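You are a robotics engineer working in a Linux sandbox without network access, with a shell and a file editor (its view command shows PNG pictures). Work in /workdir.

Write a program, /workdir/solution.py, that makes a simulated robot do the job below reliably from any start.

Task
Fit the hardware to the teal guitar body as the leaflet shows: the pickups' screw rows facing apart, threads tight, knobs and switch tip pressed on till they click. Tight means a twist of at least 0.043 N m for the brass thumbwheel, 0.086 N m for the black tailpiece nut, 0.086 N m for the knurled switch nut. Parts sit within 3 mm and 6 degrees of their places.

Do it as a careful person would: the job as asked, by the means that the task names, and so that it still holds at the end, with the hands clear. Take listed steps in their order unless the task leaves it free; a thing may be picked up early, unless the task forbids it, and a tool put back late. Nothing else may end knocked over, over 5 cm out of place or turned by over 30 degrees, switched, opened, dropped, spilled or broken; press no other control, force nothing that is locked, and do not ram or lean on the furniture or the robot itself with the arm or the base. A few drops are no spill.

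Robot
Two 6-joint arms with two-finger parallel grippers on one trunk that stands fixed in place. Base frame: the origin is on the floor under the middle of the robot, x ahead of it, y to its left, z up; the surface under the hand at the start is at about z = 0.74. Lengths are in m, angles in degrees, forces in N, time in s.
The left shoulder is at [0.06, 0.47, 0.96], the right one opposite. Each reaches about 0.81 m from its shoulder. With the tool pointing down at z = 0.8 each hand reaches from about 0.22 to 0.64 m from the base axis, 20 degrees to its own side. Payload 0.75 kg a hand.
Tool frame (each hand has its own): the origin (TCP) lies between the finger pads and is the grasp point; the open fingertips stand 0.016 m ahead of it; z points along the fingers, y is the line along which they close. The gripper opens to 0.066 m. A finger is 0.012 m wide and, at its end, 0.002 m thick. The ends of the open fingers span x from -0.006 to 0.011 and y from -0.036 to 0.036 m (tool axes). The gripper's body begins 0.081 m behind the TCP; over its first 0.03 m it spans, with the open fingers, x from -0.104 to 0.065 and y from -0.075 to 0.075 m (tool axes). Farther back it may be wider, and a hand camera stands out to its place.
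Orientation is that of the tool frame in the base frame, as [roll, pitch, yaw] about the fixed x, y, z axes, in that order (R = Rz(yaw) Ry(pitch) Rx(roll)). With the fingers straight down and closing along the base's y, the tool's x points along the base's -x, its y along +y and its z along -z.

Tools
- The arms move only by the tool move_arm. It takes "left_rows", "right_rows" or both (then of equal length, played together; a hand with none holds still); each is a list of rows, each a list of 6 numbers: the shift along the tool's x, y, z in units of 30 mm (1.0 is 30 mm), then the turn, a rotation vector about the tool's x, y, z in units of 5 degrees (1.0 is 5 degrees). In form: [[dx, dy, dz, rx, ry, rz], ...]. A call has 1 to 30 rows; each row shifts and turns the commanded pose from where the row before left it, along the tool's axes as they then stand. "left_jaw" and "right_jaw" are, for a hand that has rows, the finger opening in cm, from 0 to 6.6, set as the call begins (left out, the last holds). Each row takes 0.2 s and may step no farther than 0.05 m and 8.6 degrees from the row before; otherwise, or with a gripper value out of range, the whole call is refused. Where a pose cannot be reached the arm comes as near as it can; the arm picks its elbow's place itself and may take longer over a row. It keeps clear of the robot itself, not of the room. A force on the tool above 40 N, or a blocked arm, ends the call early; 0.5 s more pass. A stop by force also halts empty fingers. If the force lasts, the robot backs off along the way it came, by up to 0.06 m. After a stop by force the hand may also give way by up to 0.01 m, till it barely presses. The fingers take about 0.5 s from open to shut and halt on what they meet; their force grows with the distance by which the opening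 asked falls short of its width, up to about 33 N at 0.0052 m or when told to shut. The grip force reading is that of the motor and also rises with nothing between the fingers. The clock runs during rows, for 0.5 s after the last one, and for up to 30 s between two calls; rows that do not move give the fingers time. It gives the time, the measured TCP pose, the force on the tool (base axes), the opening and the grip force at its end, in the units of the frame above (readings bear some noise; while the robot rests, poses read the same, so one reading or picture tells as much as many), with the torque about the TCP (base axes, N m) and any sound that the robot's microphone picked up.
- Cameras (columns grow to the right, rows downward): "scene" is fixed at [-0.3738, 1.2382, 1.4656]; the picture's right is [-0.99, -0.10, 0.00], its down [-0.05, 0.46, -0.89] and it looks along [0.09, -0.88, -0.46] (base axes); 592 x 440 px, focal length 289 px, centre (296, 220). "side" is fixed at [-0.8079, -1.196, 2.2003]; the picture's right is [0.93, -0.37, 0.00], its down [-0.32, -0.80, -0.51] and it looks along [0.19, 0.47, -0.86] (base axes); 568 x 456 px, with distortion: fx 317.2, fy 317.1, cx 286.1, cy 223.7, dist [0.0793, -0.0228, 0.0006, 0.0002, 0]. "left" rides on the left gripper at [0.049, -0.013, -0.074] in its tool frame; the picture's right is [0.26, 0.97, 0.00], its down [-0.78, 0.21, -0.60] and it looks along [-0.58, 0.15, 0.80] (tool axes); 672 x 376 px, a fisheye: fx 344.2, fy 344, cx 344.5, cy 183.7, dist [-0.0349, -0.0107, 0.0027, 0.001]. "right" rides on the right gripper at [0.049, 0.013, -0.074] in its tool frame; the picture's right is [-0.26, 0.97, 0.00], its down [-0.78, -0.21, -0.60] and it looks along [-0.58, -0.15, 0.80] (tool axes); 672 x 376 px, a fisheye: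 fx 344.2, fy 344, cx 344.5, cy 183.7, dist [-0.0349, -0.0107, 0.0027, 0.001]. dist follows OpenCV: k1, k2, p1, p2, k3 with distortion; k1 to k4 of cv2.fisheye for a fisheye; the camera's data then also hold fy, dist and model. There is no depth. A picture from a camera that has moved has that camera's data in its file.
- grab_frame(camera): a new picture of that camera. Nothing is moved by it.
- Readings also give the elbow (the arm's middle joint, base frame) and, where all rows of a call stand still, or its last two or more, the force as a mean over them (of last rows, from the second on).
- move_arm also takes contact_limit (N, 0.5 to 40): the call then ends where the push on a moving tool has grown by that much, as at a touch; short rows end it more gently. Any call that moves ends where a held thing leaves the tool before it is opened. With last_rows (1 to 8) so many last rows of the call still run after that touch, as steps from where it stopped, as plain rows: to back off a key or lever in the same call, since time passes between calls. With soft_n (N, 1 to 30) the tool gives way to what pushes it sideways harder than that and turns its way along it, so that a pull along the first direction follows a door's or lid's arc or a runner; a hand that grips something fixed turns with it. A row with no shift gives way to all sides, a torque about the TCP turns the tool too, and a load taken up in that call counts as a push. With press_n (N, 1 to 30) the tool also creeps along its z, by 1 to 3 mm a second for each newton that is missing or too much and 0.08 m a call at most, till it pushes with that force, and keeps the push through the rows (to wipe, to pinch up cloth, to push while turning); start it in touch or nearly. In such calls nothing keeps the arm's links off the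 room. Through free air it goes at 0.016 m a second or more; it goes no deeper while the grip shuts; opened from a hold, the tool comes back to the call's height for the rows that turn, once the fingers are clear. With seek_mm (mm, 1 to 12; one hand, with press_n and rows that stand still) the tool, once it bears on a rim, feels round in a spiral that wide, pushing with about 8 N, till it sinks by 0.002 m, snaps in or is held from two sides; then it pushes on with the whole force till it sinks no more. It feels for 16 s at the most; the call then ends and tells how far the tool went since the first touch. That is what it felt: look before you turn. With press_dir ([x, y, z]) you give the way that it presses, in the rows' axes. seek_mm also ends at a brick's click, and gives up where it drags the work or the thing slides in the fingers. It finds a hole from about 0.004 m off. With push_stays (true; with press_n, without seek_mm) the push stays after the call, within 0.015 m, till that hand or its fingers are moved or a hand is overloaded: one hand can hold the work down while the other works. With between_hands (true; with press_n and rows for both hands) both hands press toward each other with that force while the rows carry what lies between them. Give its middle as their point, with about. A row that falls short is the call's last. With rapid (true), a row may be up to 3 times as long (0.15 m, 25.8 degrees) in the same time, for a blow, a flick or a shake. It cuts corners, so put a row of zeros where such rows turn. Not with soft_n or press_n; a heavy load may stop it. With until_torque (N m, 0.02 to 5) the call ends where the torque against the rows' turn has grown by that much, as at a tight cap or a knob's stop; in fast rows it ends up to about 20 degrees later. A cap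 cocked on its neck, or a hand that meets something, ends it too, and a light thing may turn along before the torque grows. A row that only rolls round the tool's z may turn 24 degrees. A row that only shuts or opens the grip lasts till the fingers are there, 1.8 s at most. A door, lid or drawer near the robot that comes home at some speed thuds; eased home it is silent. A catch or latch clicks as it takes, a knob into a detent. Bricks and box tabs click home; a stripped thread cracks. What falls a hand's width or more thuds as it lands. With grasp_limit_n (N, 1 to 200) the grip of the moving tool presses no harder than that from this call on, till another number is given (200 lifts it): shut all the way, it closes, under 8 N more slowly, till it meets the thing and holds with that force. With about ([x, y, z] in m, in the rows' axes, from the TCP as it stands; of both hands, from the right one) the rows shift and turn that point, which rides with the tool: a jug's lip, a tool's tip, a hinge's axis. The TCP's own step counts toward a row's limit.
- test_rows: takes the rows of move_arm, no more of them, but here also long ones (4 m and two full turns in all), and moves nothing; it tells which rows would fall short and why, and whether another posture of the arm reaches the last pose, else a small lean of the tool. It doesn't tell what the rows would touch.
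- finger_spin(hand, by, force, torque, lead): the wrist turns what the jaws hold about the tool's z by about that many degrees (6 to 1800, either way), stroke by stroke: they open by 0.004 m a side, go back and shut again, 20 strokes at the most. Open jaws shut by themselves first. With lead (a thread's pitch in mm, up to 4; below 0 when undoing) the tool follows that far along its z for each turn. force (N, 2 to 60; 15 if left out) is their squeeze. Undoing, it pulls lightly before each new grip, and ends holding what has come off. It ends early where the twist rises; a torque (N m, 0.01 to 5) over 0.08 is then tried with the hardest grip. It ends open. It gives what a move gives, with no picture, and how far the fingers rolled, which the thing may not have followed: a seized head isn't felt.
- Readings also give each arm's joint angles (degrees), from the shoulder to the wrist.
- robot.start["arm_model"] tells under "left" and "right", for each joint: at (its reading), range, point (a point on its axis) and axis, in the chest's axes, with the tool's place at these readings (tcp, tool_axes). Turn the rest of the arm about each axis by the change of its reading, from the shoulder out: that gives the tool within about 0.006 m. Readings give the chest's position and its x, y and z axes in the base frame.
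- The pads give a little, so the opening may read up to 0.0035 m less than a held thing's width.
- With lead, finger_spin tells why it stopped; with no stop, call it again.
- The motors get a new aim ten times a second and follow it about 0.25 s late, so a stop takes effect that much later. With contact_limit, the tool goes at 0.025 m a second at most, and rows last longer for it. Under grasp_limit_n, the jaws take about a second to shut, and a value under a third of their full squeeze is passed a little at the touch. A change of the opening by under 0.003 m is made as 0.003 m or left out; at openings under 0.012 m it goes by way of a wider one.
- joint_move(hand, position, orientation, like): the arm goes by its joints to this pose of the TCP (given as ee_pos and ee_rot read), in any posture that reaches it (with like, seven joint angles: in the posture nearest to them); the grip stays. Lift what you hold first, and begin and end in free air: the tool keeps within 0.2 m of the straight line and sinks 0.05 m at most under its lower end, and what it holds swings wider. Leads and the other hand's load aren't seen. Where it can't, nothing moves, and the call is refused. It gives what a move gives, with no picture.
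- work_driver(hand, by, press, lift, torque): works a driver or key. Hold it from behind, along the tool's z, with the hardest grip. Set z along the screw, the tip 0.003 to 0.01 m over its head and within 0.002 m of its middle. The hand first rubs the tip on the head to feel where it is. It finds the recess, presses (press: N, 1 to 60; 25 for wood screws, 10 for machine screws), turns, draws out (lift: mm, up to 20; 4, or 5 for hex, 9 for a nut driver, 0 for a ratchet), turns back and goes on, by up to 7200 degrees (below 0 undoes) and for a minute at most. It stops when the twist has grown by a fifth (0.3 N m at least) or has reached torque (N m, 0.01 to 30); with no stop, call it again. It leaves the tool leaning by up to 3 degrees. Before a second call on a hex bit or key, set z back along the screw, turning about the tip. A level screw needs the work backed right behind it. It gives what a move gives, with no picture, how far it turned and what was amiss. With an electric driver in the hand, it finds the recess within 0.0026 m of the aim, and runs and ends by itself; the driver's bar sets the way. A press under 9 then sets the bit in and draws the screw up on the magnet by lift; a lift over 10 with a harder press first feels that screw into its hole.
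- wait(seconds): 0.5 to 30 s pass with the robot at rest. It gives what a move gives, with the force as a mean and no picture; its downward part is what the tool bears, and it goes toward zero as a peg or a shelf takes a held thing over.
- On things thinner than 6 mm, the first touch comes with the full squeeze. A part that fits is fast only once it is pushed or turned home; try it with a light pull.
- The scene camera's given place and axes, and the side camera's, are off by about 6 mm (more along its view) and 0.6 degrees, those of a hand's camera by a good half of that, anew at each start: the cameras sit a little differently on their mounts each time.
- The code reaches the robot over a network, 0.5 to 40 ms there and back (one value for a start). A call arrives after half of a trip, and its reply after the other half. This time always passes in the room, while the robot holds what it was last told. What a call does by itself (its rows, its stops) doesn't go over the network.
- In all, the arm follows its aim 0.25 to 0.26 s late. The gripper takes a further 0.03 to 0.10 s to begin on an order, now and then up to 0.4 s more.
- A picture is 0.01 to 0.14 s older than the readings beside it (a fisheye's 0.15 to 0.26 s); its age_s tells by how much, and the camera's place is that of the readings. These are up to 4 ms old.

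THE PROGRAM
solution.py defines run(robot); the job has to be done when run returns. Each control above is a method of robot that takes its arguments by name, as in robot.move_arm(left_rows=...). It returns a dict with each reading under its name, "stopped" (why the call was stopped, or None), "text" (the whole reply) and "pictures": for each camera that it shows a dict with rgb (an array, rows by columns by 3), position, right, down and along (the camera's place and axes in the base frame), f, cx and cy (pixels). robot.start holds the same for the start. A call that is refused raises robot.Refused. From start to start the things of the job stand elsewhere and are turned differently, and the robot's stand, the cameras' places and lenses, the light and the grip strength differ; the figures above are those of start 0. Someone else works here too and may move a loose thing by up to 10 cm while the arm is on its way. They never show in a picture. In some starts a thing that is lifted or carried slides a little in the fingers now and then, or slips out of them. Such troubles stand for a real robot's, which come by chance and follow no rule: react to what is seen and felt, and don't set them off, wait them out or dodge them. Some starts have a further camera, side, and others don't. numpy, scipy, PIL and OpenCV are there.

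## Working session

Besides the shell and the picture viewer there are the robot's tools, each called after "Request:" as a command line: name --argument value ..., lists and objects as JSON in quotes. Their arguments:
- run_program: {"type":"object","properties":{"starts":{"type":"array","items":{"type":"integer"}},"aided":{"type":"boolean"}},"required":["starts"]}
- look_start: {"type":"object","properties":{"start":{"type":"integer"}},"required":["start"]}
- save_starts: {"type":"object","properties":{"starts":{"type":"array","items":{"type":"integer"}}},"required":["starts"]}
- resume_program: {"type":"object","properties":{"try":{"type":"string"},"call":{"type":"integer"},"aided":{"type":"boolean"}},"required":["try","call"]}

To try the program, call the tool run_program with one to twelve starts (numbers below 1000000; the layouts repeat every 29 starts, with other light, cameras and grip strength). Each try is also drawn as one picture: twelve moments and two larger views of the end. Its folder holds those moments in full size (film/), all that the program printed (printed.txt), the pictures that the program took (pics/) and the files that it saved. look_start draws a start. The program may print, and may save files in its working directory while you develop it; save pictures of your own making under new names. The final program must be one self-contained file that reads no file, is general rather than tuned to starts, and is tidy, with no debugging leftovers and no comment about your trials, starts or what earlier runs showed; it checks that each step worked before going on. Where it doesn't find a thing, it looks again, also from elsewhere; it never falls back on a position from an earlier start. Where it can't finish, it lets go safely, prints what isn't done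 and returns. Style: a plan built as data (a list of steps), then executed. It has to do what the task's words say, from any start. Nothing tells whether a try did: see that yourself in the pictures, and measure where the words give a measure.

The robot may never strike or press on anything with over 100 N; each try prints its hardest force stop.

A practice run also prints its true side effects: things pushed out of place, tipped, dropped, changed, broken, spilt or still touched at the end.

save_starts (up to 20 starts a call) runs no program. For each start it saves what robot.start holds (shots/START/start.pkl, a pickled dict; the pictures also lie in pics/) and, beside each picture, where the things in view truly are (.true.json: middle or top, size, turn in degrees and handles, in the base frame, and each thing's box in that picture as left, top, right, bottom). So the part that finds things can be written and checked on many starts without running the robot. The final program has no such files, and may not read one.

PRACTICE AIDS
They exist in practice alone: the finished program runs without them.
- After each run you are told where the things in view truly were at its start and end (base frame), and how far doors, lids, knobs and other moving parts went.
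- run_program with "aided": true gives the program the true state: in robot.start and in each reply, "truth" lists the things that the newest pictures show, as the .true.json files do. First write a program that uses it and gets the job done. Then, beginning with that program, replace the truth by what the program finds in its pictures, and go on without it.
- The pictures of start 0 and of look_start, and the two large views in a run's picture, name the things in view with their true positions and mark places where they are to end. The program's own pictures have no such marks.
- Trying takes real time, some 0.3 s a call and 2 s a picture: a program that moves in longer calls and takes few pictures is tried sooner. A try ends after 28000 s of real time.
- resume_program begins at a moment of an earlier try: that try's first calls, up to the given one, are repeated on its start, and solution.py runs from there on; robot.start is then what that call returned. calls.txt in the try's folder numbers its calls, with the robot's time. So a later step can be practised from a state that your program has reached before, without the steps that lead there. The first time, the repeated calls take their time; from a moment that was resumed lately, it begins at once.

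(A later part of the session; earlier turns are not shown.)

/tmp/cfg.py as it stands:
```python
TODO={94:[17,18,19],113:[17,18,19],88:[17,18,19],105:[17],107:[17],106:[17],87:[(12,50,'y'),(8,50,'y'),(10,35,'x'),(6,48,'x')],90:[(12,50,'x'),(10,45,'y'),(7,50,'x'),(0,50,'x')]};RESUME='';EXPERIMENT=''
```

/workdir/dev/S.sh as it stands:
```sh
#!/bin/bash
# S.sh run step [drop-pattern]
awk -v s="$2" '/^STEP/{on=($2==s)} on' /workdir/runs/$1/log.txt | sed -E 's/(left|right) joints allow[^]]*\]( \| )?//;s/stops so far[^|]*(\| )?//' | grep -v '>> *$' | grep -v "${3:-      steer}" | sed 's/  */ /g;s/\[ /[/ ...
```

Request:
run_program --starts '[94,113,88,105,107,106,87,90]' --aided true

```text
start 94: the program ran to its end; ended at 454 s after 263 calls; force stops 0; side effects: none; picture: runs/027_start94/film.png
truly, at the start (base frame, m): teal guitar body middle [0.497, 0.078, 0.776], turned -90.0 degrees; covered pickup middle [0.355, 0.355, 0.752], turned -10.0 degrees; cream pickup ring middle [0.524, 0.345, 0.744], turned 173.0 degrees; covered pickup middle [0.326, 0.449, 0.752], turned 151.0 degrees; cream pickup ring middle [0.512, 0.446, 0.744], turned 64.0 degrees; six-saddle bridge middle [0.631, 0.403, 0.747], turned 47.0 degrees; chrome tailpiece middle [0.722, 0.437, 0.747], turned 15.0 degrees; cream control panel middle [0.344, -0.259, 0.756], turned -94.0 degrees; output jack middle [0.4, -0.406, 0.753], turned 98.0 degrees; round switch plate middle [0.525, -0.327, 0.741], turned -95.0 degrees; black pickguard middle [0.62, -0.22, 0.749], turned -89.0 degrees; brass thumbwheel middle [0.717, -0.311, 0.744], turned -175.0 degrees; black tailpiece nut middle [0.756, -0.361, 0.747], turned -43.0 degrees; brass thumbwheel middle [0.536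, -0.28, 0.744], turned 91.0 degrees; black tailpiece nut middle [0.549, -0.411, 0.747], turned 85.0 degrees; chrome dome knob middle [0.579, -0.322, 0.75], turned -176.0 degrees
truly, at the end (base frame, m): teal guitar body middle [0.465, 0.073, 0.776], turned -101.0 degrees; covered pickup middle [0.355, 0.355, 0.752], turned -10.0 degrees; cream pickup ring middle [0.524, 0.345, 0.744], turned 173.0 degrees; covered pickup middle [0.326, 0.449, 0.752], turned 151.0 degrees; cream pickup ring middle [0.512, 0.446, 0.744], turned 64.0 degrees; six-saddle bridge middle [0.631, 0.403, 0.747], turned 47.0 degrees; chrome tailpiece middle [0.722, 0.437, 0.747], turned 15.0 degrees; cream control panel middle [0.344, -0.259, 0.756], turned -94.0 degrees; output jack middle [0.4, -0.406, 0.753], turned 98.0 degrees; black pickguard middle [0.62, -0.22, 0.749], turned -89.0 degrees; brass thumbwheel middle [0.717, -0.311, 0.744], turned -175.0 degrees; black tailpiece nut middle [0.756, -0.361, 0.747], turned -43.0 degrees; black tailpiece nut middle [0.549, -0.411, 0.747], turned 85.0 degrees; chrome dome knob middle [0.579, -0.322, 0.75], turned -176.0 degrees; chrome dome knob middle [0.477, -0.422, 0.75], turned 106.0 degrees; black machine head middle [0.381, -0.514, 0.763], turned -86.0 degrees

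start 113: the program ran to its end; ended at 602 s after 350 calls; force stops 0; side effects: none; picture: runs/027_start113/film.png
truly, at the start (base frame, m): teal guitar body middle [0.447, 0.127, 0.776], turned -90.0 degrees; covered pickup middle [0.278, 0.431, 0.752], turned 180.0 degrees; cream pickup ring middle [0.43, 0.444, 0.744], turned 1.0 degrees; covered pickup middle [0.291, 0.522, 0.752], turned 35.0 degrees; cream pickup ring middle [0.548, 0.423, 0.744], turned 74.0 degrees; six-saddle bridge middle [0.622, 0.409, 0.747], turned -179.0 degrees; chrome tailpiece middle [0.777, 0.405, 0.747], turned 71.0 degrees; cream control panel middle [0.375, -0.158, 0.756], turned 171.0 degrees; output jack middle [0.288, -0.257, 0.753], turned 16.0 degrees; round switch plate middle [0.541, -0.314, 0.741], turned -62.0 degrees; black pickguard middle [0.552, -0.176, 0.748], turned -93.0 degrees; brass thumbwheel middle [0.255, 0.083, 0.744], turned -54.0 degrees; black tailpiece nut middle [0.663, -0.336, 0.747], turned 49.0 degrees; brass thumbwheel middle [0.472, -0.287, 0.744], turned -49.0 degrees; black tailpiece nut middle [0.646, -0.057, 0.747], turned -94.0 degrees; chrome dome knob middle [0.407, -0.252, 0.75], turned -6.0 degrees
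truly, at the end (base frame, m): teal guitar body middle [0.42, 0.124, 0.776], turned -100.0 degrees; covered pickup middle [0.278, 0.431, 0.752], turned 180.0 degrees; cream pickup ring middle [0.43, 0.444, 0.744], turned 1.0 degrees; covered pickup middle [0.291, 0.522, 0.752], turned 35.0 degrees; cream pickup ring middle [0.548, 0.423, 0.744], turned 74.0 degrees; six-saddle bridge middle [0.622, 0.409, 0.747], turned -179.0 degrees; chrome tailpiece middle [0.777, 0.405, 0.747], turned 71.0 degrees; cream control panel middle [0.375, -0.158, 0.756], turned 171.0 degrees; output jack middle [0.288, -0.257, 0.753], turned 16.0 degrees; black pickguard middle [0.552, -0.176, 0.748], turned -93.0 degrees; brass thumbwheel middle [0.255, 0.083, 0.744], turned -54.0 degrees; black tailpiece nut middle [0.663, -0.336, 0.747], turned 49.0 degrees; black tailpiece nut middle [0.646, -0.057, 0.747], turned -94.0 degrees; chrome dome knob middle [0.407, -0.252, 0.75], turned -6.0 degrees; chrome dome knob middle [0.487, -0.351, 0.75], turned -143.0 degrees; chrome dome knob middle [0.328, -0.321, 0.75], turned -1.0 degrees
switch nut: the switch nut is not on its thread
switch tip: the switch tip did not click

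start 88: the program ran to its end; ended at 905 s after 537 calls; force stops 0; side effects: none; picture: runs/027_start88/film.png
truly, at the start (base frame, m): teal guitar body middle [0.447, 0.077, 0.776], turned -90.0 degrees; covered pickup middle [0.328, 0.371, 0.752], turned -146.0 degrees; cream pickup ring middle [0.427, 0.423, 0.744], turned -71.0 degrees; covered pickup middle [0.312, 0.46, 0.752], turned -67.0 degrees; cream pickup ring middle [0.71, 0.438, 0.744], turned -98.0 degrees; six-saddle bridge middle [0.689, 0.376, 0.747], turned 83.0 degrees; chrome tailpiece middle [0.557, 0.378, 0.747], turned -173.0 degrees; cream control panel middle [0.288, -0.253, 0.756], turned 80.0 degrees; output jack middle [0.551, -0.411, 0.753], turned 26.0 degrees; round switch plate middle [0.447, -0.276, 0.741], turned -104.0 degrees; black pickguard middle [0.573, -0.227, 0.749], turned -90.0 degrees; brass thumbwheel middle [0.499, -0.226, 0.744], turned -1.0 degrees; black tailpiece nut middle [0.462, -0.17, 0.747], turned 110.0 degrees; brass thumbwheel middle [0.358, -0.378, 0.744], turned 130.0 degrees; black tailpiece nut middle [0.352, -0.229, 0.747], turned 99.0 degrees; chrome dome knob middle [0.373, -0.299, 0.75], turned 68.0 degrees
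truly, at the end (base frame, m): teal guitar body middle [0.403, 0.063, 0.776], turned -107.0 degrees; covered pickup middle [0.328, 0.371, 0.752], turned -146.0 degrees; cream pickup ring middle [0.427, 0.423, 0.744], turned -71.0 degrees; covered pickup middle [0.312, 0.46, 0.752], turned -67.0 degrees; cream pickup ring middle [0.71, 0.438, 0.744], turned -98.0 degrees; six-saddle bridge middle [0.689, 0.376, 0.747], turned 83.0 degrees; chrome tailpiece middle [0.557, 0.378, 0.747], turned -173.0 degrees; cream control panel middle [0.288, -0.253, 0.756], turned 80.0 degrees; output jack middle [0.551, -0.411, 0.753], turned 26.0 degrees; round switch plate middle [0.452, -0.105, 0.788], turned -26.0 degrees; black pickguard middle [0.573, -0.227, 0.749], turned -90.0 degrees; brass thumbwheel middle [0.358, -0.378, 0.744], turned 130.0 degrees; black tailpiece nut middle [0.352, -0.229, 0.747], turned 99.0 degrees; chrome dome knob middle [0.373, -0.299, 0.75], turned 68.0 degrees; chrome dome knob middle [0.688, -0.28, 0.75], turned 37.0 degrees; black machine head middle [0.331, -0.514, 0.763], turned -86.0 degrees
switch nut: the switch nut is not on its thread
switch nut: the switch nut is not on its thread
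switch nut: the switch nut is not on its thread
switch nut: the switch nut is not on its thread
switch nut: the switch nut is not on its thread
switch nut: the switch nut is not on its thread
switch nut: the switch nut is not on its thread
switch nut: the switch nut is not on its thread
switch tip: the switch tip did not click

start 105: the program ran to its end; ended at 208 s after 125 calls; force stops 0; side effects: none; picture: runs/027_start105/film.png
truly, at the start (base frame, m): teal guitar body middle [0.453, 0.029, 0.776], turned -90.0 degrees; covered pickup middle [0.292, 0.314, 0.752], turned 23.0 degrees; cream pickup ring middle [0.376, 0.316, 0.744], turned 161.0 degrees; covered pickup middle [0.289, 0.415, 0.752], turned -23.0 degrees; cream pickup ring middle [0.383, 0.419, 0.744], turned -6.0 degrees; six-saddle bridge middle [0.715, 0.265, 0.747], turned -91.0 degrees; chrome tailpiece middle [0.523, 0.362, 0.747], turned 167.0 degrees; cream control panel middle [0.318, -0.312, 0.756], turned -108.0 degrees; output jack middle [0.483, -0.307, 0.753], turned 88.0 degrees; round switch plate middle [0.581, -0.396, 0.748], turned -97.0 degrees; black pickguard middle [0.582, -0.269, 0.749], turned -89.0 degrees; brass thumbwheel middle [0.38, -0.441, 0.744], turned -83.0 degrees; black tailpiece nut middle [0.439, -0.478, 0.747], turned 109.0 degrees; brass thumbwheel middle [0.509, -0.223, 0.744], turned 36.0 degrees; black tailpiece nut middle [0.67, -0.491, 0.747], turned -54.0 degrees; chrome dome knob middle [0.421, -0.294, 0.75], turned 93.0 degrees
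truly, at the end (base frame, m): teal guitar body middle [0.453, 0.029, 0.776], turned -90.0 degrees; covered pickup middle [0.292, 0.314, 0.752], turned 23.0 degrees; cream pickup ring middle [0.376, 0.316, 0.744], turned 161.0 degrees; covered pickup middle [0.289, 0.415, 0.752], turned -23.0 degrees; cream pickup ring middle [0.383, 0.419, 0.744], turned -6.0 degrees; six-saddle bridge middle [0.715, 0.265, 0.747], turned -91.0 degrees; chrome tailpiece middle [0.523, 0.362, 0.747], turned 167.0 degrees; cream control panel middle [0.318, -0.312, 0.756], turned -108.0 degrees; output jack middle [0.483, -0.307, 0.753], turned 88.0 degrees; black pickguard middle [0.582, -0.269, 0.749], turned -89.0 degrees; brass thumbwheel middle [0.38, -0.441, 0.744], turned -83.0 degrees; black tailpiece nut middle [0.439, -0.478, 0.747], turned 109.0 degrees; black tailpiece nut middle [0.67, -0.491, 0.747], turned -54.0 degrees; chrome dome knob middle [0.674, -0.439, 0.75], turned -21.0 degrees; chrome dome knob middle [0.47, -0.363, 0.75], turned 32.0 degrees; chrome dome knob middle [0.426, -0.25, 0.75], turned -177.0 degrees
switch plate: the switch plate is not in the fingers

start 107: the program ran to its end; ended at 178 s after 100 calls; force stops 0; side effects: none; picture: runs/027_start107/film.png
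truly, at the start (base frame, m): teal guitar body middle [0.447, 0.027, 0.776], turned -90.0 degrees; covered pickup middle [0.294, 0.289, 0.752], turned -95.0 degrees; cream pickup ring middle [0.487, 0.356, 0.744], turned -95.0 degrees; covered pickup middle [0.32, 0.383, 0.752], turned 76.0 degrees; cream pickup ring middle [0.715, 0.344, 0.744], turned 177.0 degrees; six-saddle bridge middle [0.586, 0.407, 0.747], turned 149.0 degrees; chrome tailpiece middle [0.597, 0.304, 0.747], turned 93.0 degrees; cream control panel middle [0.315, -0.381, 0.756], turned -81.0 degrees; output jack middle [0.703, -0.277, 0.753], turned 77.0 degrees; round switch plate middle [0.561, -0.386, 0.746], turned -125.0 degrees; black pickguard middle [0.574, -0.268, 0.749], turned -94.0 degrees; brass thumbwheel middle [0.393, -0.229, 0.744], turned -71.0 degrees; black tailpiece nut middle [0.472, -0.254, 0.747], turned 175.0 degrees; brass thumbwheel middle [0.428, -0.316, 0.744], turned 135.0 degrees; black tailpiece nut middle [0.518, -0.289, 0.747], turned -96.0 degrees; chrome dome knob middle [0.431, -0.375, 0.75], turned 40.0 degrees
truly, at the end (base frame, m): teal guitar body middle [0.447, 0.027, 0.776], turned -90.0 degrees; covered pickup middle [0.294, 0.289, 0.752], turned -95.0 degrees; cream pickup ring middle [0.487, 0.356, 0.744], turned -95.0 degrees; covered pickup middle [0.32, 0.383, 0.752], turned 76.0 degrees; cream pickup ring middle [0.715, 0.344, 0.744], turned 177.0 degrees; six-saddle bridge middle [0.586, 0.407, 0.747], turned 149.0 degrees; chrome tailpiece middle [0.597, 0.304, 0.747], turned 93.0 degrees; cream control panel middle [0.315, -0.381, 0.756], turned -81.0 degrees; output jack middle [0.703, -0.277, 0.753], turned 77.0 degrees; round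 switch plate middle [0.542, -0.119, 0.788], turned 51.0 degrees; black pickguard middle [0.574, -0.268, 0.749], turned -94.0 degrees; brass thumbwheel middle [0.393, -0.229, 0.744], turned -71.0 degrees; chrome dome knob middle [0.431, -0.375, 0.75], turned 40.0 degrees; chrome dome knob middle [0.646, -0.395, 0.75], turned 179.0 degrees; chrome dome knob middle [0.431, -0.453, 0.75], turned -89.0 degrees; knurled switch nut middle [0.282, -0.273, 0.743], turned -87.0 degrees

start 106: the program ran to its end; ended at 178 s after 103 calls; force stops 0; side effects: none; picture: runs/027_start106/film.png
truly, at the start (base frame, m): teal guitar body middle [0.497, -0.023, 0.776], turned -90.0 degrees; covered pickup middle [0.452, 0.248, 0.752], turned -150.0 degrees; cream pickup ring middle [0.606, 0.333, 0.744], turned -157.0 degrees; covered pickup middle [0.376, 0.355, 0.752], turned -40.0 degrees; cream pickup ring middle [0.483, 0.354, 0.744], turned 133.0 degrees; six-saddle bridge middle [0.701, 0.363, 0.747], turned 168.0 degrees; chrome tailpiece middle [0.603, 0.24, 0.747], turned -83.0 degrees; cream control panel middle [0.317, -0.327, 0.756], turned -97.0 degrees; output jack middle [0.489, -0.286, 0.753], turned -9.0 degrees; round switch plate middle [0.636, -0.447, 0.747], turned -60.0 degrees; black pickguard middle [0.621, -0.336, 0.749], turned -93.0 degrees; brass thumbwheel middle [0.386, -0.323, 0.744], turned 26.0 degrees; black tailpiece nut middle [0.377, -0.262, 0.747], turned -118.0 degrees; brass thumbwheel middle [0.407, -0.412, 0.744], turned -156.0 degrees; black tailpiece nut middle [0.707, -0.31, 0.747], turned -114.0 degrees; chrome dome knob middle [0.438, -0.351, 0.75], turned -77.0 degrees
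truly, at the end (base frame, m): teal guitar body middle [0.497, -0.023, 0.776], turned -90.0 degrees; covered pickup middle [0.452, 0.248, 0.752], turned -150.0 degrees; cream pickup ring middle [0.606, 0.333, 0.744], turned -157.0 degrees; covered pickup middle [0.376, 0.355, 0.752], turned -40.0 degrees; cream pickup ring middle [0.483, 0.354, 0.744], turned 133.0 degrees; six-saddle bridge middle [0.701, 0.363, 0.747], turned 168.0 degrees; chrome tailpiece middle [0.603, 0.24, 0.747], turned -83.0 degrees; cream control panel middle [0.317, -0.327, 0.756], turned -97.0 degrees; round switch plate middle [0.591, -0.17, 0.788], turned -38.0 degrees; black pickguard middle [0.621, -0.336, 0.749], turned -93.0 degrees; brass thumbwheel middle [0.386, -0.323, 0.744], turned 26.0 degrees; black tailpiece nut middle [0.377, -0.262, 0.747], turned -118.0 degrees; brass thumbwheel middle [0.407, -0.412, 0.744], turned -156.0 degrees; black tailpiece nut middle [0.707, -0.31, 0.747], turned -114.0 degrees; chrome dome knob middle [0.438, -0.351, 0.75], turned -77.0 degrees; chrome dome knob middle [0.308, -0.125, 0.75], turned -125.0 degrees

start 87: the program ran to its end; ended at 484 s after 246 calls; force stops 0; side effects: none; picture: runs/027_start87/film.png
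truly, at the start (base frame, m): teal guitar body middle [0.447, 0.027, 0.776], turned -90.0 degrees; covered pickup middle [0.292, 0.309, 0.752], turned 105.0 degrees; cream pickup ring middle [0.462, 0.3, 0.744], turned -97.0 degrees; covered pickup middle [0.344, 0.398, 0.752], turned 30.0 degrees; cream pickup ring middle [0.47, 0.389, 0.744], turned -80.0 degrees; six-saddle bridge middle [0.551, 0.368, 0.747], turned -11.0 degrees; cream control panel middle [0.326, -0.385, 0.756], turned 45.0 degrees; output jack middle [0.644, -0.308, 0.753], turned -109.0 degrees; round switch plate middle [0.46, -0.433, 0.741], turned -93.0 degrees; black pickguard middle [0.573, -0.276, 0.749], turned -90.0 degrees; brass thumbwheel middle [0.569, -0.448, 0.744], turned -114.0 degrees; black tailpiece nut middle [0.424, -0.337, 0.747], turned -110.0 degrees; brass thumbwheel middle [0.509, -0.346, 0.744], turned -87.0 degrees; black tailpiece nut middle [0.688, -0.363, 0.747], turned 33.0 degrees; chrome dome knob middle [0.41, -0.264, 0.75], turned 108.0 degrees; chrome dome knob middle [0.624, -0.443, 0.75], turned -29.0 degrees
truly, at the end (base frame, m): teal guitar body middle [0.447, 0.027, 0.776], turned -90.0 degrees; covered pickup middle [0.292, 0.309, 0.752], turned 105.0 degrees; cream pickup ring middle [0.462, 0.3, 0.744], turned -97.0 degrees; covered pickup middle [0.344, 0.398, 0.752], turned 30.0 degrees; cream pickup ring middle [0.47, 0.389, 0.744], turned -80.0 degrees; six-saddle bridge middle [0.551, 0.359, 0.747], turned 90.0 degrees; chrome tailpiece middle [0.614, 0.36, 0.747], turned 169.0 degrees; cream control panel middle [0.326, -0.385, 0.756], turned 45.0 degrees; output jack middle [0.381, 0.203, 0.8], turned -133.0 degrees; round switch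 plate middle [0.46, -0.433, 0.741], turned -93.0 degrees; black pickguard middle [0.573, -0.276, 0.749], turned -90.0 degrees; brass thumbwheel middle [0.569, -0.448, 0.744], turned -114.0 degrees; black tailpiece nut middle [0.688, -0.363, 0.747], turned 33.0 degrees; chrome dome knob middle [0.41, -0.264, 0.75], turned 108.0 degrees; chrome dome knob middle [0.624, -0.443, 0.75], turned -29.0 degrees; chrome dome knob middle [0.33, -0.274, 0.75], turned 9.0 degrees

start 90: the program ran to its end; ended at 601 s after 318 calls; force stops 0; side effects: none; picture: runs/027_start90/film.png
truly, at the start (base frame, m): teal guitar body middle [0.447, 0.027, 0.776], turned -90.0 degrees; covered pickup middle [0.386, 0.292, 0.752], turned 0.0 degrees; cream pickup ring middle [0.701, 0.335, 0.744], turned -156.0 degrees; covered pickup middle [0.321, 0.406, 0.752], turned 45.0 degrees; cream pickup ring middle [0.446, 0.409, 0.744], turned -107.0 degrees; six-saddle bridge middle [0.585, 0.395, 0.747], turned 35.0 degrees; chrome tailpiece middle [0.491, 0.304, 0.747], turned 174.0 degrees; cream control panel middle [0.295, -0.289, 0.756], turned -99.0 degrees; output jack middle [0.469, -0.342, 0.753], turned -80.0 degrees; round switch plate middle [0.527, -0.369, 0.741], turned -82.0 degrees; black pickguard middle [0.597, -0.283, 0.749], turned -93.0 degrees; brass thumbwheel middle [0.319, -0.466, 0.744], turned -82.0 degrees; black tailpiece nut middle [0.364, -0.225, 0.747], turned -160.0 degrees; brass thumbwheel middle [0.682, -0.246, 0.744], turned 68.0 degrees; black tailpiece nut middle [0.309, -0.399, 0.747], turned -165.0 degrees; chrome dome knob middle [0.729, -0.319, 0.75], turned -93.0 degrees
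truly, at the end (base frame, m): teal guitar body middle [0.447, 0.027, 0.776], turned -90.0 degrees; covered pickup middle [0.386, 0.292, 0.752], turned 0.0 degrees; cream pickup ring middle [0.701, 0.335, 0.744], turned -156.0 degrees; covered pickup middle [0.322, 0.432, 0.752], turned 90.0 degrees; cream pickup ring middle [0.446, 0.409, 0.744], turned -107.0 degrees; six-saddle bridge middle [0.585, 0.395, 0.747], turned 35.0 degrees; chrome tailpiece middle [0.541, 0.376, 0.747], turned -118.0 degrees; cream control panel middle [0.295, -0.289, 0.756], turned -99.0 degrees; output jack middle [0.471, 0.181, 0.8], turned -158.0 degrees; black pickguard middle [0.597, -0.283, 0.749], turned -93.0 degrees; brass thumbwheel middle [0.319, -0.466, 0.744], turned -82.0 degrees; black tailpiece nut middle [0.364, -0.225, 0.747], turned -160.0 degrees; black tailpiece nut middle [0.309, -0.399, 0.747], turned -165.0 degrees; chrome dome knob middle [0.378, -0.28, 0.75], turned 150.0 degrees; chrome dome knob middle [0.494, -0.439, 0.75], turned -167.0 degrees; amber switch tip middle [0.367, -0.48, 0.746], turned -124.0 degrees
```

```bash
cd /workdir; dev/S.sh 027_start88 17 | grep -v "in hand\|inspect" | head -30; dev/S.sh 027_start88 18 | head -90
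```

```text
STEP 17 switch plate t114
 body [-0.15 -0.07 -0.12 -0.04 0.09 0.03] 144 144
 shove [-0.34 -0.53 -0.84] t150 #79 gap 9.9 ff 0 F [-10. -11. -1.] 
 shove [2.32 -2.03 0.91] t152 #81 gap 9.9 ff 0 F [21. 15. -7.] 
 shove [3.56 -1.85 1.95] t154 #83 gap 9.6 ff 0 F [21. 11. -2.] 
 shove [1.09 -0.28 2.78] t156 #85 gap 9.0 ff 0 F [18. 6. 0.] 
 shove [2.5 0.84 3.34] t158 #87 gap 9.6 ff 0 F [22. 10. -1.] 
 shove [1.41 1.42 3.77] t160 #89 gap 9.6 ff 0 F [22. 11. 1.] 
 shove [1.81 1.3 3.98] t161 #91 gap 9.6 ff 0 F [22. 10. 2.] 
 body [2.78 -3.09 0.51 -0.06 0.03 2.23] 185 186
 leg right last cost 1.5 lean 6 t166 #94 gap 65.7 ff 0 F [-16. -21. -4.] 
 at [-0.08 -0.37 0.4 0.08 -0.02 -0.13] t175 #101 gap 49.6 ff 0 F [10. 6. 4.] 
 shut [-0.91 1.24 0.14 0.27 -0.23 -0.14] t178 #103 gap 30.7 ff 26 F [-4. -2. 6.] 
 at [-0.93 0.1 0.38 0.11 -0.53 -0.12] t180 #106 gap 41.5 ff 0 F [-12. -5. 5.] 
 shut [-0.87 -0.56 0.46 0.21 -0.33 -0.11] t183 #108 gap 30.4 ff 26 F [-9. -4. 3.] 
 body [0.35 -0.51 -0.79 -0.03 -0.03 -0.09] 42 42
 over [-0.33 -0.32 12.33 -0.62 -0.09 -0.5] t192 #116 gap 30.4 ff 26 F [4. 4. 2.] 
 in [-0.04 -0.69 5.2 -0.62 -0.08 -0.53] t196 #120 gap 30.4 ff 26 F [-11. -9. 1.] 
 down [-0.33 0.5 3.22 -0.62 -0.08 -0.44] t197 #121 gap 30.4 ff 26 F [-17. -14. 2.] 
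 body [0.67 -0.48 -0.23 -0.05 0. 0.05] 66 66
 released p42 switch plate [-0.2 0. 0.5 0.7 -0.2 0.] 86/103
 truth [([147.0, 96.0, 1.0], [0, 2], -73.0, 0)]
== saved 17 call 126
STEP 18 switch nut t202
 leg right last cost 8.0 lean 18 t202 #126 gap 66.0 ff 0 F [20. 17. -1.] 
 inspect p43 switch nut [0.1 0.4 -1.7 -0. 0.1 -0.] 67/55
 at [-0.37 -0.3 -0.37 0.09 0.07 0.24] t215 #136 gap 35.0 ff 0 F [-5. -1. 1.] 
 shut [-0.48 -0.19 0.29 0.08 -0.03 0.21] t217 #137 gap 17.4 ff 26 F [23. 5. 1.] 
 in hand p44 switch nut [-1.5 -0.1 0.2 0. 0.3 -0.] 66/54
 body [-0.79 -0.16 -0.34 -0.02 0.01 0.18] 79 83
 in hand p45 switch nut [-1.3 -0. -0.3 0. 0.1 -0.] 73/53
 over [0.13 0.12 10.8 -0.16 0.2 0.04] t226 #144 gap 16.7 ff 26 F [-12. -9. -1.] 
 in [-0.13 0.17 6.55 0.45 0.12 0.02] t227 #145 gap 17.0 ff 26 F [8. 4. 3.] 
 down [-0.05 0.49 6.25 0.54 0.21 0.06] t230 #148 gap 16.7 ff 26 F [9. 6. 9.] 
 turned [0.2 0.16 6.55 0.49 0.1 -20.84] t232 #150 gap 16.7 ff 26 F [-19. -19. -6.] 
 pulled [0.55 1.92 7.16 0.82 0.13 -21.01] t233 #151 gap 16.7 ff 26 F [16. 14. -18.] 
 strokes -156 156 lean 2 rise 2.5 leeway 2.4
 stroke 332 [0.13 -0.29 -2.71] 0.07 t250 #160 gap 16.7 ff 25 F [-22. -17. 0.] 
 stroke 643 [0.05 0.03 0.22] -0.01 t260 #164 gap 16.7 ff 26 F [-10. -8. 0.] 
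 stroke 954 [-1.03 -1.13 -2.33] 0.04 t270 #166 gap 16.7 ff 26 F [12. 10. 5.] 
 stroke 1265 [-0.56 -0.7 -1.84] 0.08 t282 #168 gap 16.7 ff 26 F [19. 15. 6.] 
 stroke 1576 [0.32 0.81 -0.35] 0.06 t293 #172 gap 16.7 ff 26 F [7. 7. 4.] 
 stroke 1888 [-0.25 0.03 -1.77] 0.02 t309 #177 gap 16.7 ff 26 F [0. -2. 1.] 
 strokes -156 156 lean 2 rise 0 leeway 2.4
 #189 >> stopped in row 13 (right hand): the torque grew by the amount asked
 stroke 2193 T [-0.14 1.7 1.39] 0.01 t335 #190 gap 16.7 ff 26 F [5. 5. -0.] 
 #192 >> stopped in row 10 (right hand): the torque grew by the amount asked
 stroke 2227 T [2.18 -1.39 1.73] -0.05 t344 #193 gap 16.7 ff 26 F [-6. -4. 0.] 
 #196 >> stopped in row 9 (right hand): the held thing left the tool
 stroke 2227 [6.06 -2.08 0.26] -0.0 t350 #197 gap 0.0 ff 21 F [14. 12. 1.] 

TROUBLE the switch nut is not on its thread t350 #197 gap 0.0 ff 21 F [14. 12. 1.] 
 body [1.18 -2.33 1.09 -0.07 0.05 -1.44] 43 43
 body [0.53 0.01 0.82 -0.08 0.03 0.08] 105 106
 relocated p47 switch nut [0.3 -0.6 0.9 0.1 0.2 -0.] 142/120
 strokes -156 156 lean 0 rise 2.5 leeway 2.4
 #212 >> stopped in row 6 (right hand): the torque grew by the amount asked
 stroke 4 T [0.35 0.16 -1.12] -0.04 t375 #213 gap 17.0 ff 26 F [7. 7. 1.] 
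 strokes -156 156 lean 0 rise 0 leeway 2.4
 #219 >> stopped in row 7 (right hand): the torque grew by the amount asked
 stroke 40 T [-2.09 -1.55 -2.12] -0.11 t390 #220 gap 16.7 ff 26 F [14. 12. 5.] 
 #222 >> stopped in row 5 (right hand): the torque grew by the amount asked
 stroke 41 T [-0.25 -0.39 -2.51] 0.0 t395 #223 gap 16.7 ff 26 F [8. 6. 0.] 
 #226 >> stopped in row 6 (right hand): the torque grew by the amount asked
 stroke 41 T [4.79 -2.91 -0.48] -0.01 t400 #227 gap 0.0 ff 20 F [4. 1. -2.] 

TROUBLE the switch nut is not on its thread t400 #227 gap 0.0 ff 20 F [4. 1. -2.] 
 body [1.95 -3.71 -0.31 -0.06 -0.12 -1.71] 116 117
 body [0.31 0.36 -0.24 -0.03 0. -0.12] 44 44
 relocated p49 switch nut [-0.1 0.3 -0.2 0.5 1.3 -0.] 119/109
 strokes -156 156 lean 0 rise 2.5 leeway 2.4
 #241 >> stopped in row 6 (right hand): the torque grew by the amount asked
 stroke 1 T [1.95 0.78 -0.35] -0.01 t422 #242 gap 16.7 ff 26 F [1. 2. -0.] 
 strokes -156 156 lean 0 rise 0 leeway 2.4
 #251 >> stopped in row 5 (right hand): the torque grew by the amount asked
 stroke 1 T [0.86 0.52 -0.37] 0.0 t438 #252 gap 16.7 ff 26 F [3. 2. -1.] 
 #254 >> stopped in row 6 (right hand): the torque grew by the amount asked
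 #255 >> stopped in row 1 (right hand): the held thing left the tool
 stroke 1 T [6.34 -1.44 0.29] -0.02 t442 #255 gap 0.0 ff 21 F [14. 10. 1.] 

TROUBLE the switch nut is not on its thread t442 #255 gap 0.0 ff 21 F [14. 10. 1.] 
 body [1.75 -2.33 0.22 -0.06 0.03 -1.] 48 48
 body [0.41 0.04 0.56 -0.08 0.04 0.] 104 106
 relocated p51 switch nut [-1. 0.6 -0.5 4.2 6.3 -0.1] 114/116
 strokes -156 156 lean 0 rise 2.5 leeway 2.4
 #271 >> stopped in row 6 (right hand): the torque grew by the amount asked
 stroke 1 T [0.19 0.14 -0.7] -0.0 t468 #272 gap 16.7 ff 27 F [4. 2. -0.] 
 strokes -156 156 lean 0 rise 0 leeway 2.4
 #281 >> stopped in row 6 (right hand): the torque grew by the amount asked
 stroke 5 T [0.88 0.17 -1.24] -0.05 t485 #282 gap 16.7 ff 26 F [-5. -5. 0.] 
 #284 >> stopped in row 6 (right hand): the torque grew by the amount asked
 stroke 5 T [5.51 -2.76 -0.34] -0.04 t490 #285 gap 0.0 ff 20 F [0. -2. -4.] 

TROUBLE the switch nut is not on its thread t490 #285 gap 0.0 ff 20 F [0. -2. -4.] 
 body [2.53 -3.38 -0.21 -0.06 -0.12 -1.45] 120 121
 body [0.41 0.1 -0.21 -0.04 0. -0.13] 44 44
 relocated p53 switch nut [-0.6 2. -1.2 14.2 3.1 0.5] 110/109
 strokes -156 156 lean 0 rise 2.5 leeway 2.4
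 #297 >> stopped in row 6 (right hand): the torque grew by the amount asked
 stroke 4 T [-0.91 0.4 -1.04] 0.11 t509 #298 gap 16.7 ff 26 F [11. 8. 2.] 
 strokes -156 156 lean 0 rise 0 leeway 2.4
 #308 >> stopped in row 6 (right hand): the torque grew by the amount asked
 stroke 4 T [4.6 -1.45 -0.02] 0.0 t528 #309 gap 0.0 ff 21 F [-1. -3. -2.] 

TROUBLE the switch nut is not on its thread t528 #309 gap 0.0 ff 21 F [-1. -3. -2.] 
 body [1.97 -3.33 0.34 -0.05 0.02 -1.43] 41 41
 body [-0.03 0. 0.13 -0.1 0.01 0.02] 112 114
 relocated p55 switch nut [-1.6 0.6 -1.2 4.4 10.2 -0.3] 119/117
 strokes -156 156 lean 0 rise 2.5 leeway 2.4
 #321 >> stopped in row 7 (right hand): the torque grew by the amount asked
 stroke 6 T [1.01 0. -1.11] 0.02 t552 #322 gap 16.7 ff 26 F [10. 8. 1.] 
 strokes -156 156 lean 0 rise 0 leeway 2.4
 #328 >> stopped in row 7 (right hand): the torque grew by the amount asked
```

```bash
cd /workdir && ls && wc -l dev/src/*.py && cat dev/go.sh dev/mk.sh dev/S.sh && cat dev/x7.py
```

```text
dev
pics
runs
shots
solution.py
start0
    92 dev/src/a_geom.py
   261 dev/src/b_arm.py
   230 dev/src/c_vision.py
   126 dev/src/d_body.py
   158 dev/src/e_parts.py
   110 dev/src/f_search.py
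   188 dev/src/g_plan.py
   244 dev/src/h_shop.py
   197 dev/src/i_hands.py
   239 dev/src/j_fit.py
    55 dev/src/k_plan.py
  1900 total
#!/bin/bash
# go.sh TODO-dict [resume-file] [experiment]
cd /workdir; echo "TODO=$1;RESUME='$2';EXPERIMENT='$3'" > /tmp/cfg.py; dev/mk.sh dev/hooks.py /tmp/cfg.py dev/x7.py
#!/bin/bash
cd /workdir; cat dev/src/*.py "$@" > solution.py; python3 -c "import ast;ast.parse(open('solution.py').read())"
#!/bin/bash
# S.sh run step [drop-pattern]
awk -v s="$2" '/^STEP/{on=($2==s)} on' /workdir/runs/$1/log.txt | sed -E 's/(left|right) joints allow[^]]*\]( \| )?//;s/stops so far[^|]*(\| )?//' | grep -v '>> *$' | grep -v "${3:-      steer}" | sed 's/  */ /g;s/\[ /[/g;s/ \]/]/g;s/; the commanded.*//' | cut -c1-170
import traceback
def drop(s,step,lean,axis):
    """Takes a part, tilts it and lets it fall; then looks at it from several sides."""
    thing=s.loose(step.kind);k=thing.kind
    leg=best_leg(s.arms,s.relief(thing),k,thing.pose,lambda arm:alike(k,raised(thing.pose,60),arm))
    arm=leg.arm;s.take_turn(arm)
    seen=nearest_alike(k,s.inspect(arm,thing,leg.start@leg.approach),leg.start);s.pick(thing,leg,seen)
    spot=min(s.vacant(thing) or [seen[:3,3]],key=lambda p:np.linalg.norm(p-[400,-330*arm.side,740])) if k.radius<20 else seen[:3,3]
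    here=arm.tool;best=None
    for a in (lean,lean-8,lean-16):
      for h in range(0,360,30):
        for sg in (1,-1):
            t=tool_pose(spot*[1,1,0]+[0,0,TABLE+k.height/2+16+lean*.35],h)@(turn(y=sg*a) if axis=='y' else turn(x=sg*a));e=arm.effort(t)
            if np.isfinite(e) and (best is None or e<best[0]):best=(e,t)
      if best:break
    arm.travel(best[1],s.hang(thing),rest=1);arm.set_jaw(k.width+14,6);thing.pose,thing.held=arm.tool@thing.held,None
    log('  dropped',k.name,state(arm));s.free_hand();s.robot.wait(seconds=4)
    def truth():return [(t['centre'],t['tilt']) for t in LAST[0].get('truth') or [] if t['name'].endswith(k.name.split()[-1])]
    for attempt in range(4):
        try:
            s.things.remove(thing);thing=s.find(k,[thing.pose]);log('  found',key(thing.kind),thing.pose[:3,3],truth())
            arm,place=s.bring(thing,PLAN[11].seat@step.seat if step.host else step.seat,step);log('  BROUGHT',truth());s.free_hand(thing);s.look(arm);log('  after',truth());thing.fitted=True;return
        except Trouble as e:log('TROUBLE',e,truth());s.free_hand(thing)
def run(robot):
    s=Fitter(Counted(robot),[x.kind for x in PLAN]);n=int(os.getcwd().split('start')[-1])
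    todo=TODO.get(n,range(len(PLAN)))
    if RESUME:restore(s,'/workdir/runs/'+RESUME);s.arms[0].anchor();s.arms[1].anchor();log('== saved stock')
    else:s.calibrate();s.take_stock();save(s,'stock')
    fails=[]
    for i in todo:
        if isinstance(i,tuple):
            log('DROP',i)
            try:drop(s,PLAN[i[0]],*i[1:])
            except Exception as e:
                log('FAILED',i,traceback.format_exc())
                try:s.free_hand()
                except Exception:pass
                for t in s.things:t.held=None
            continue
        st=PLAN[i];log('STEP',i,st.title,'t%.0f'%s.busy.reply['t'])
        try:
            s.carry_out(st)
        except Exception as e:
            log('FAILED',i,e if isinstance(e,(Trouble,Hopeless)) else traceback.format_exc());fails.append(i)
            try:s.free_hand()
            except Exception:pass
            for t in s.things:t.held=None
            if len(fails)>2:break
        log('  truth',truth_of(s,st.kind.name.split()[-1]));save(s,i)
    for a in s.arms:a.park()
    log('END fails',fails,'t%.0f'%LAST[0].get('t',0))
```

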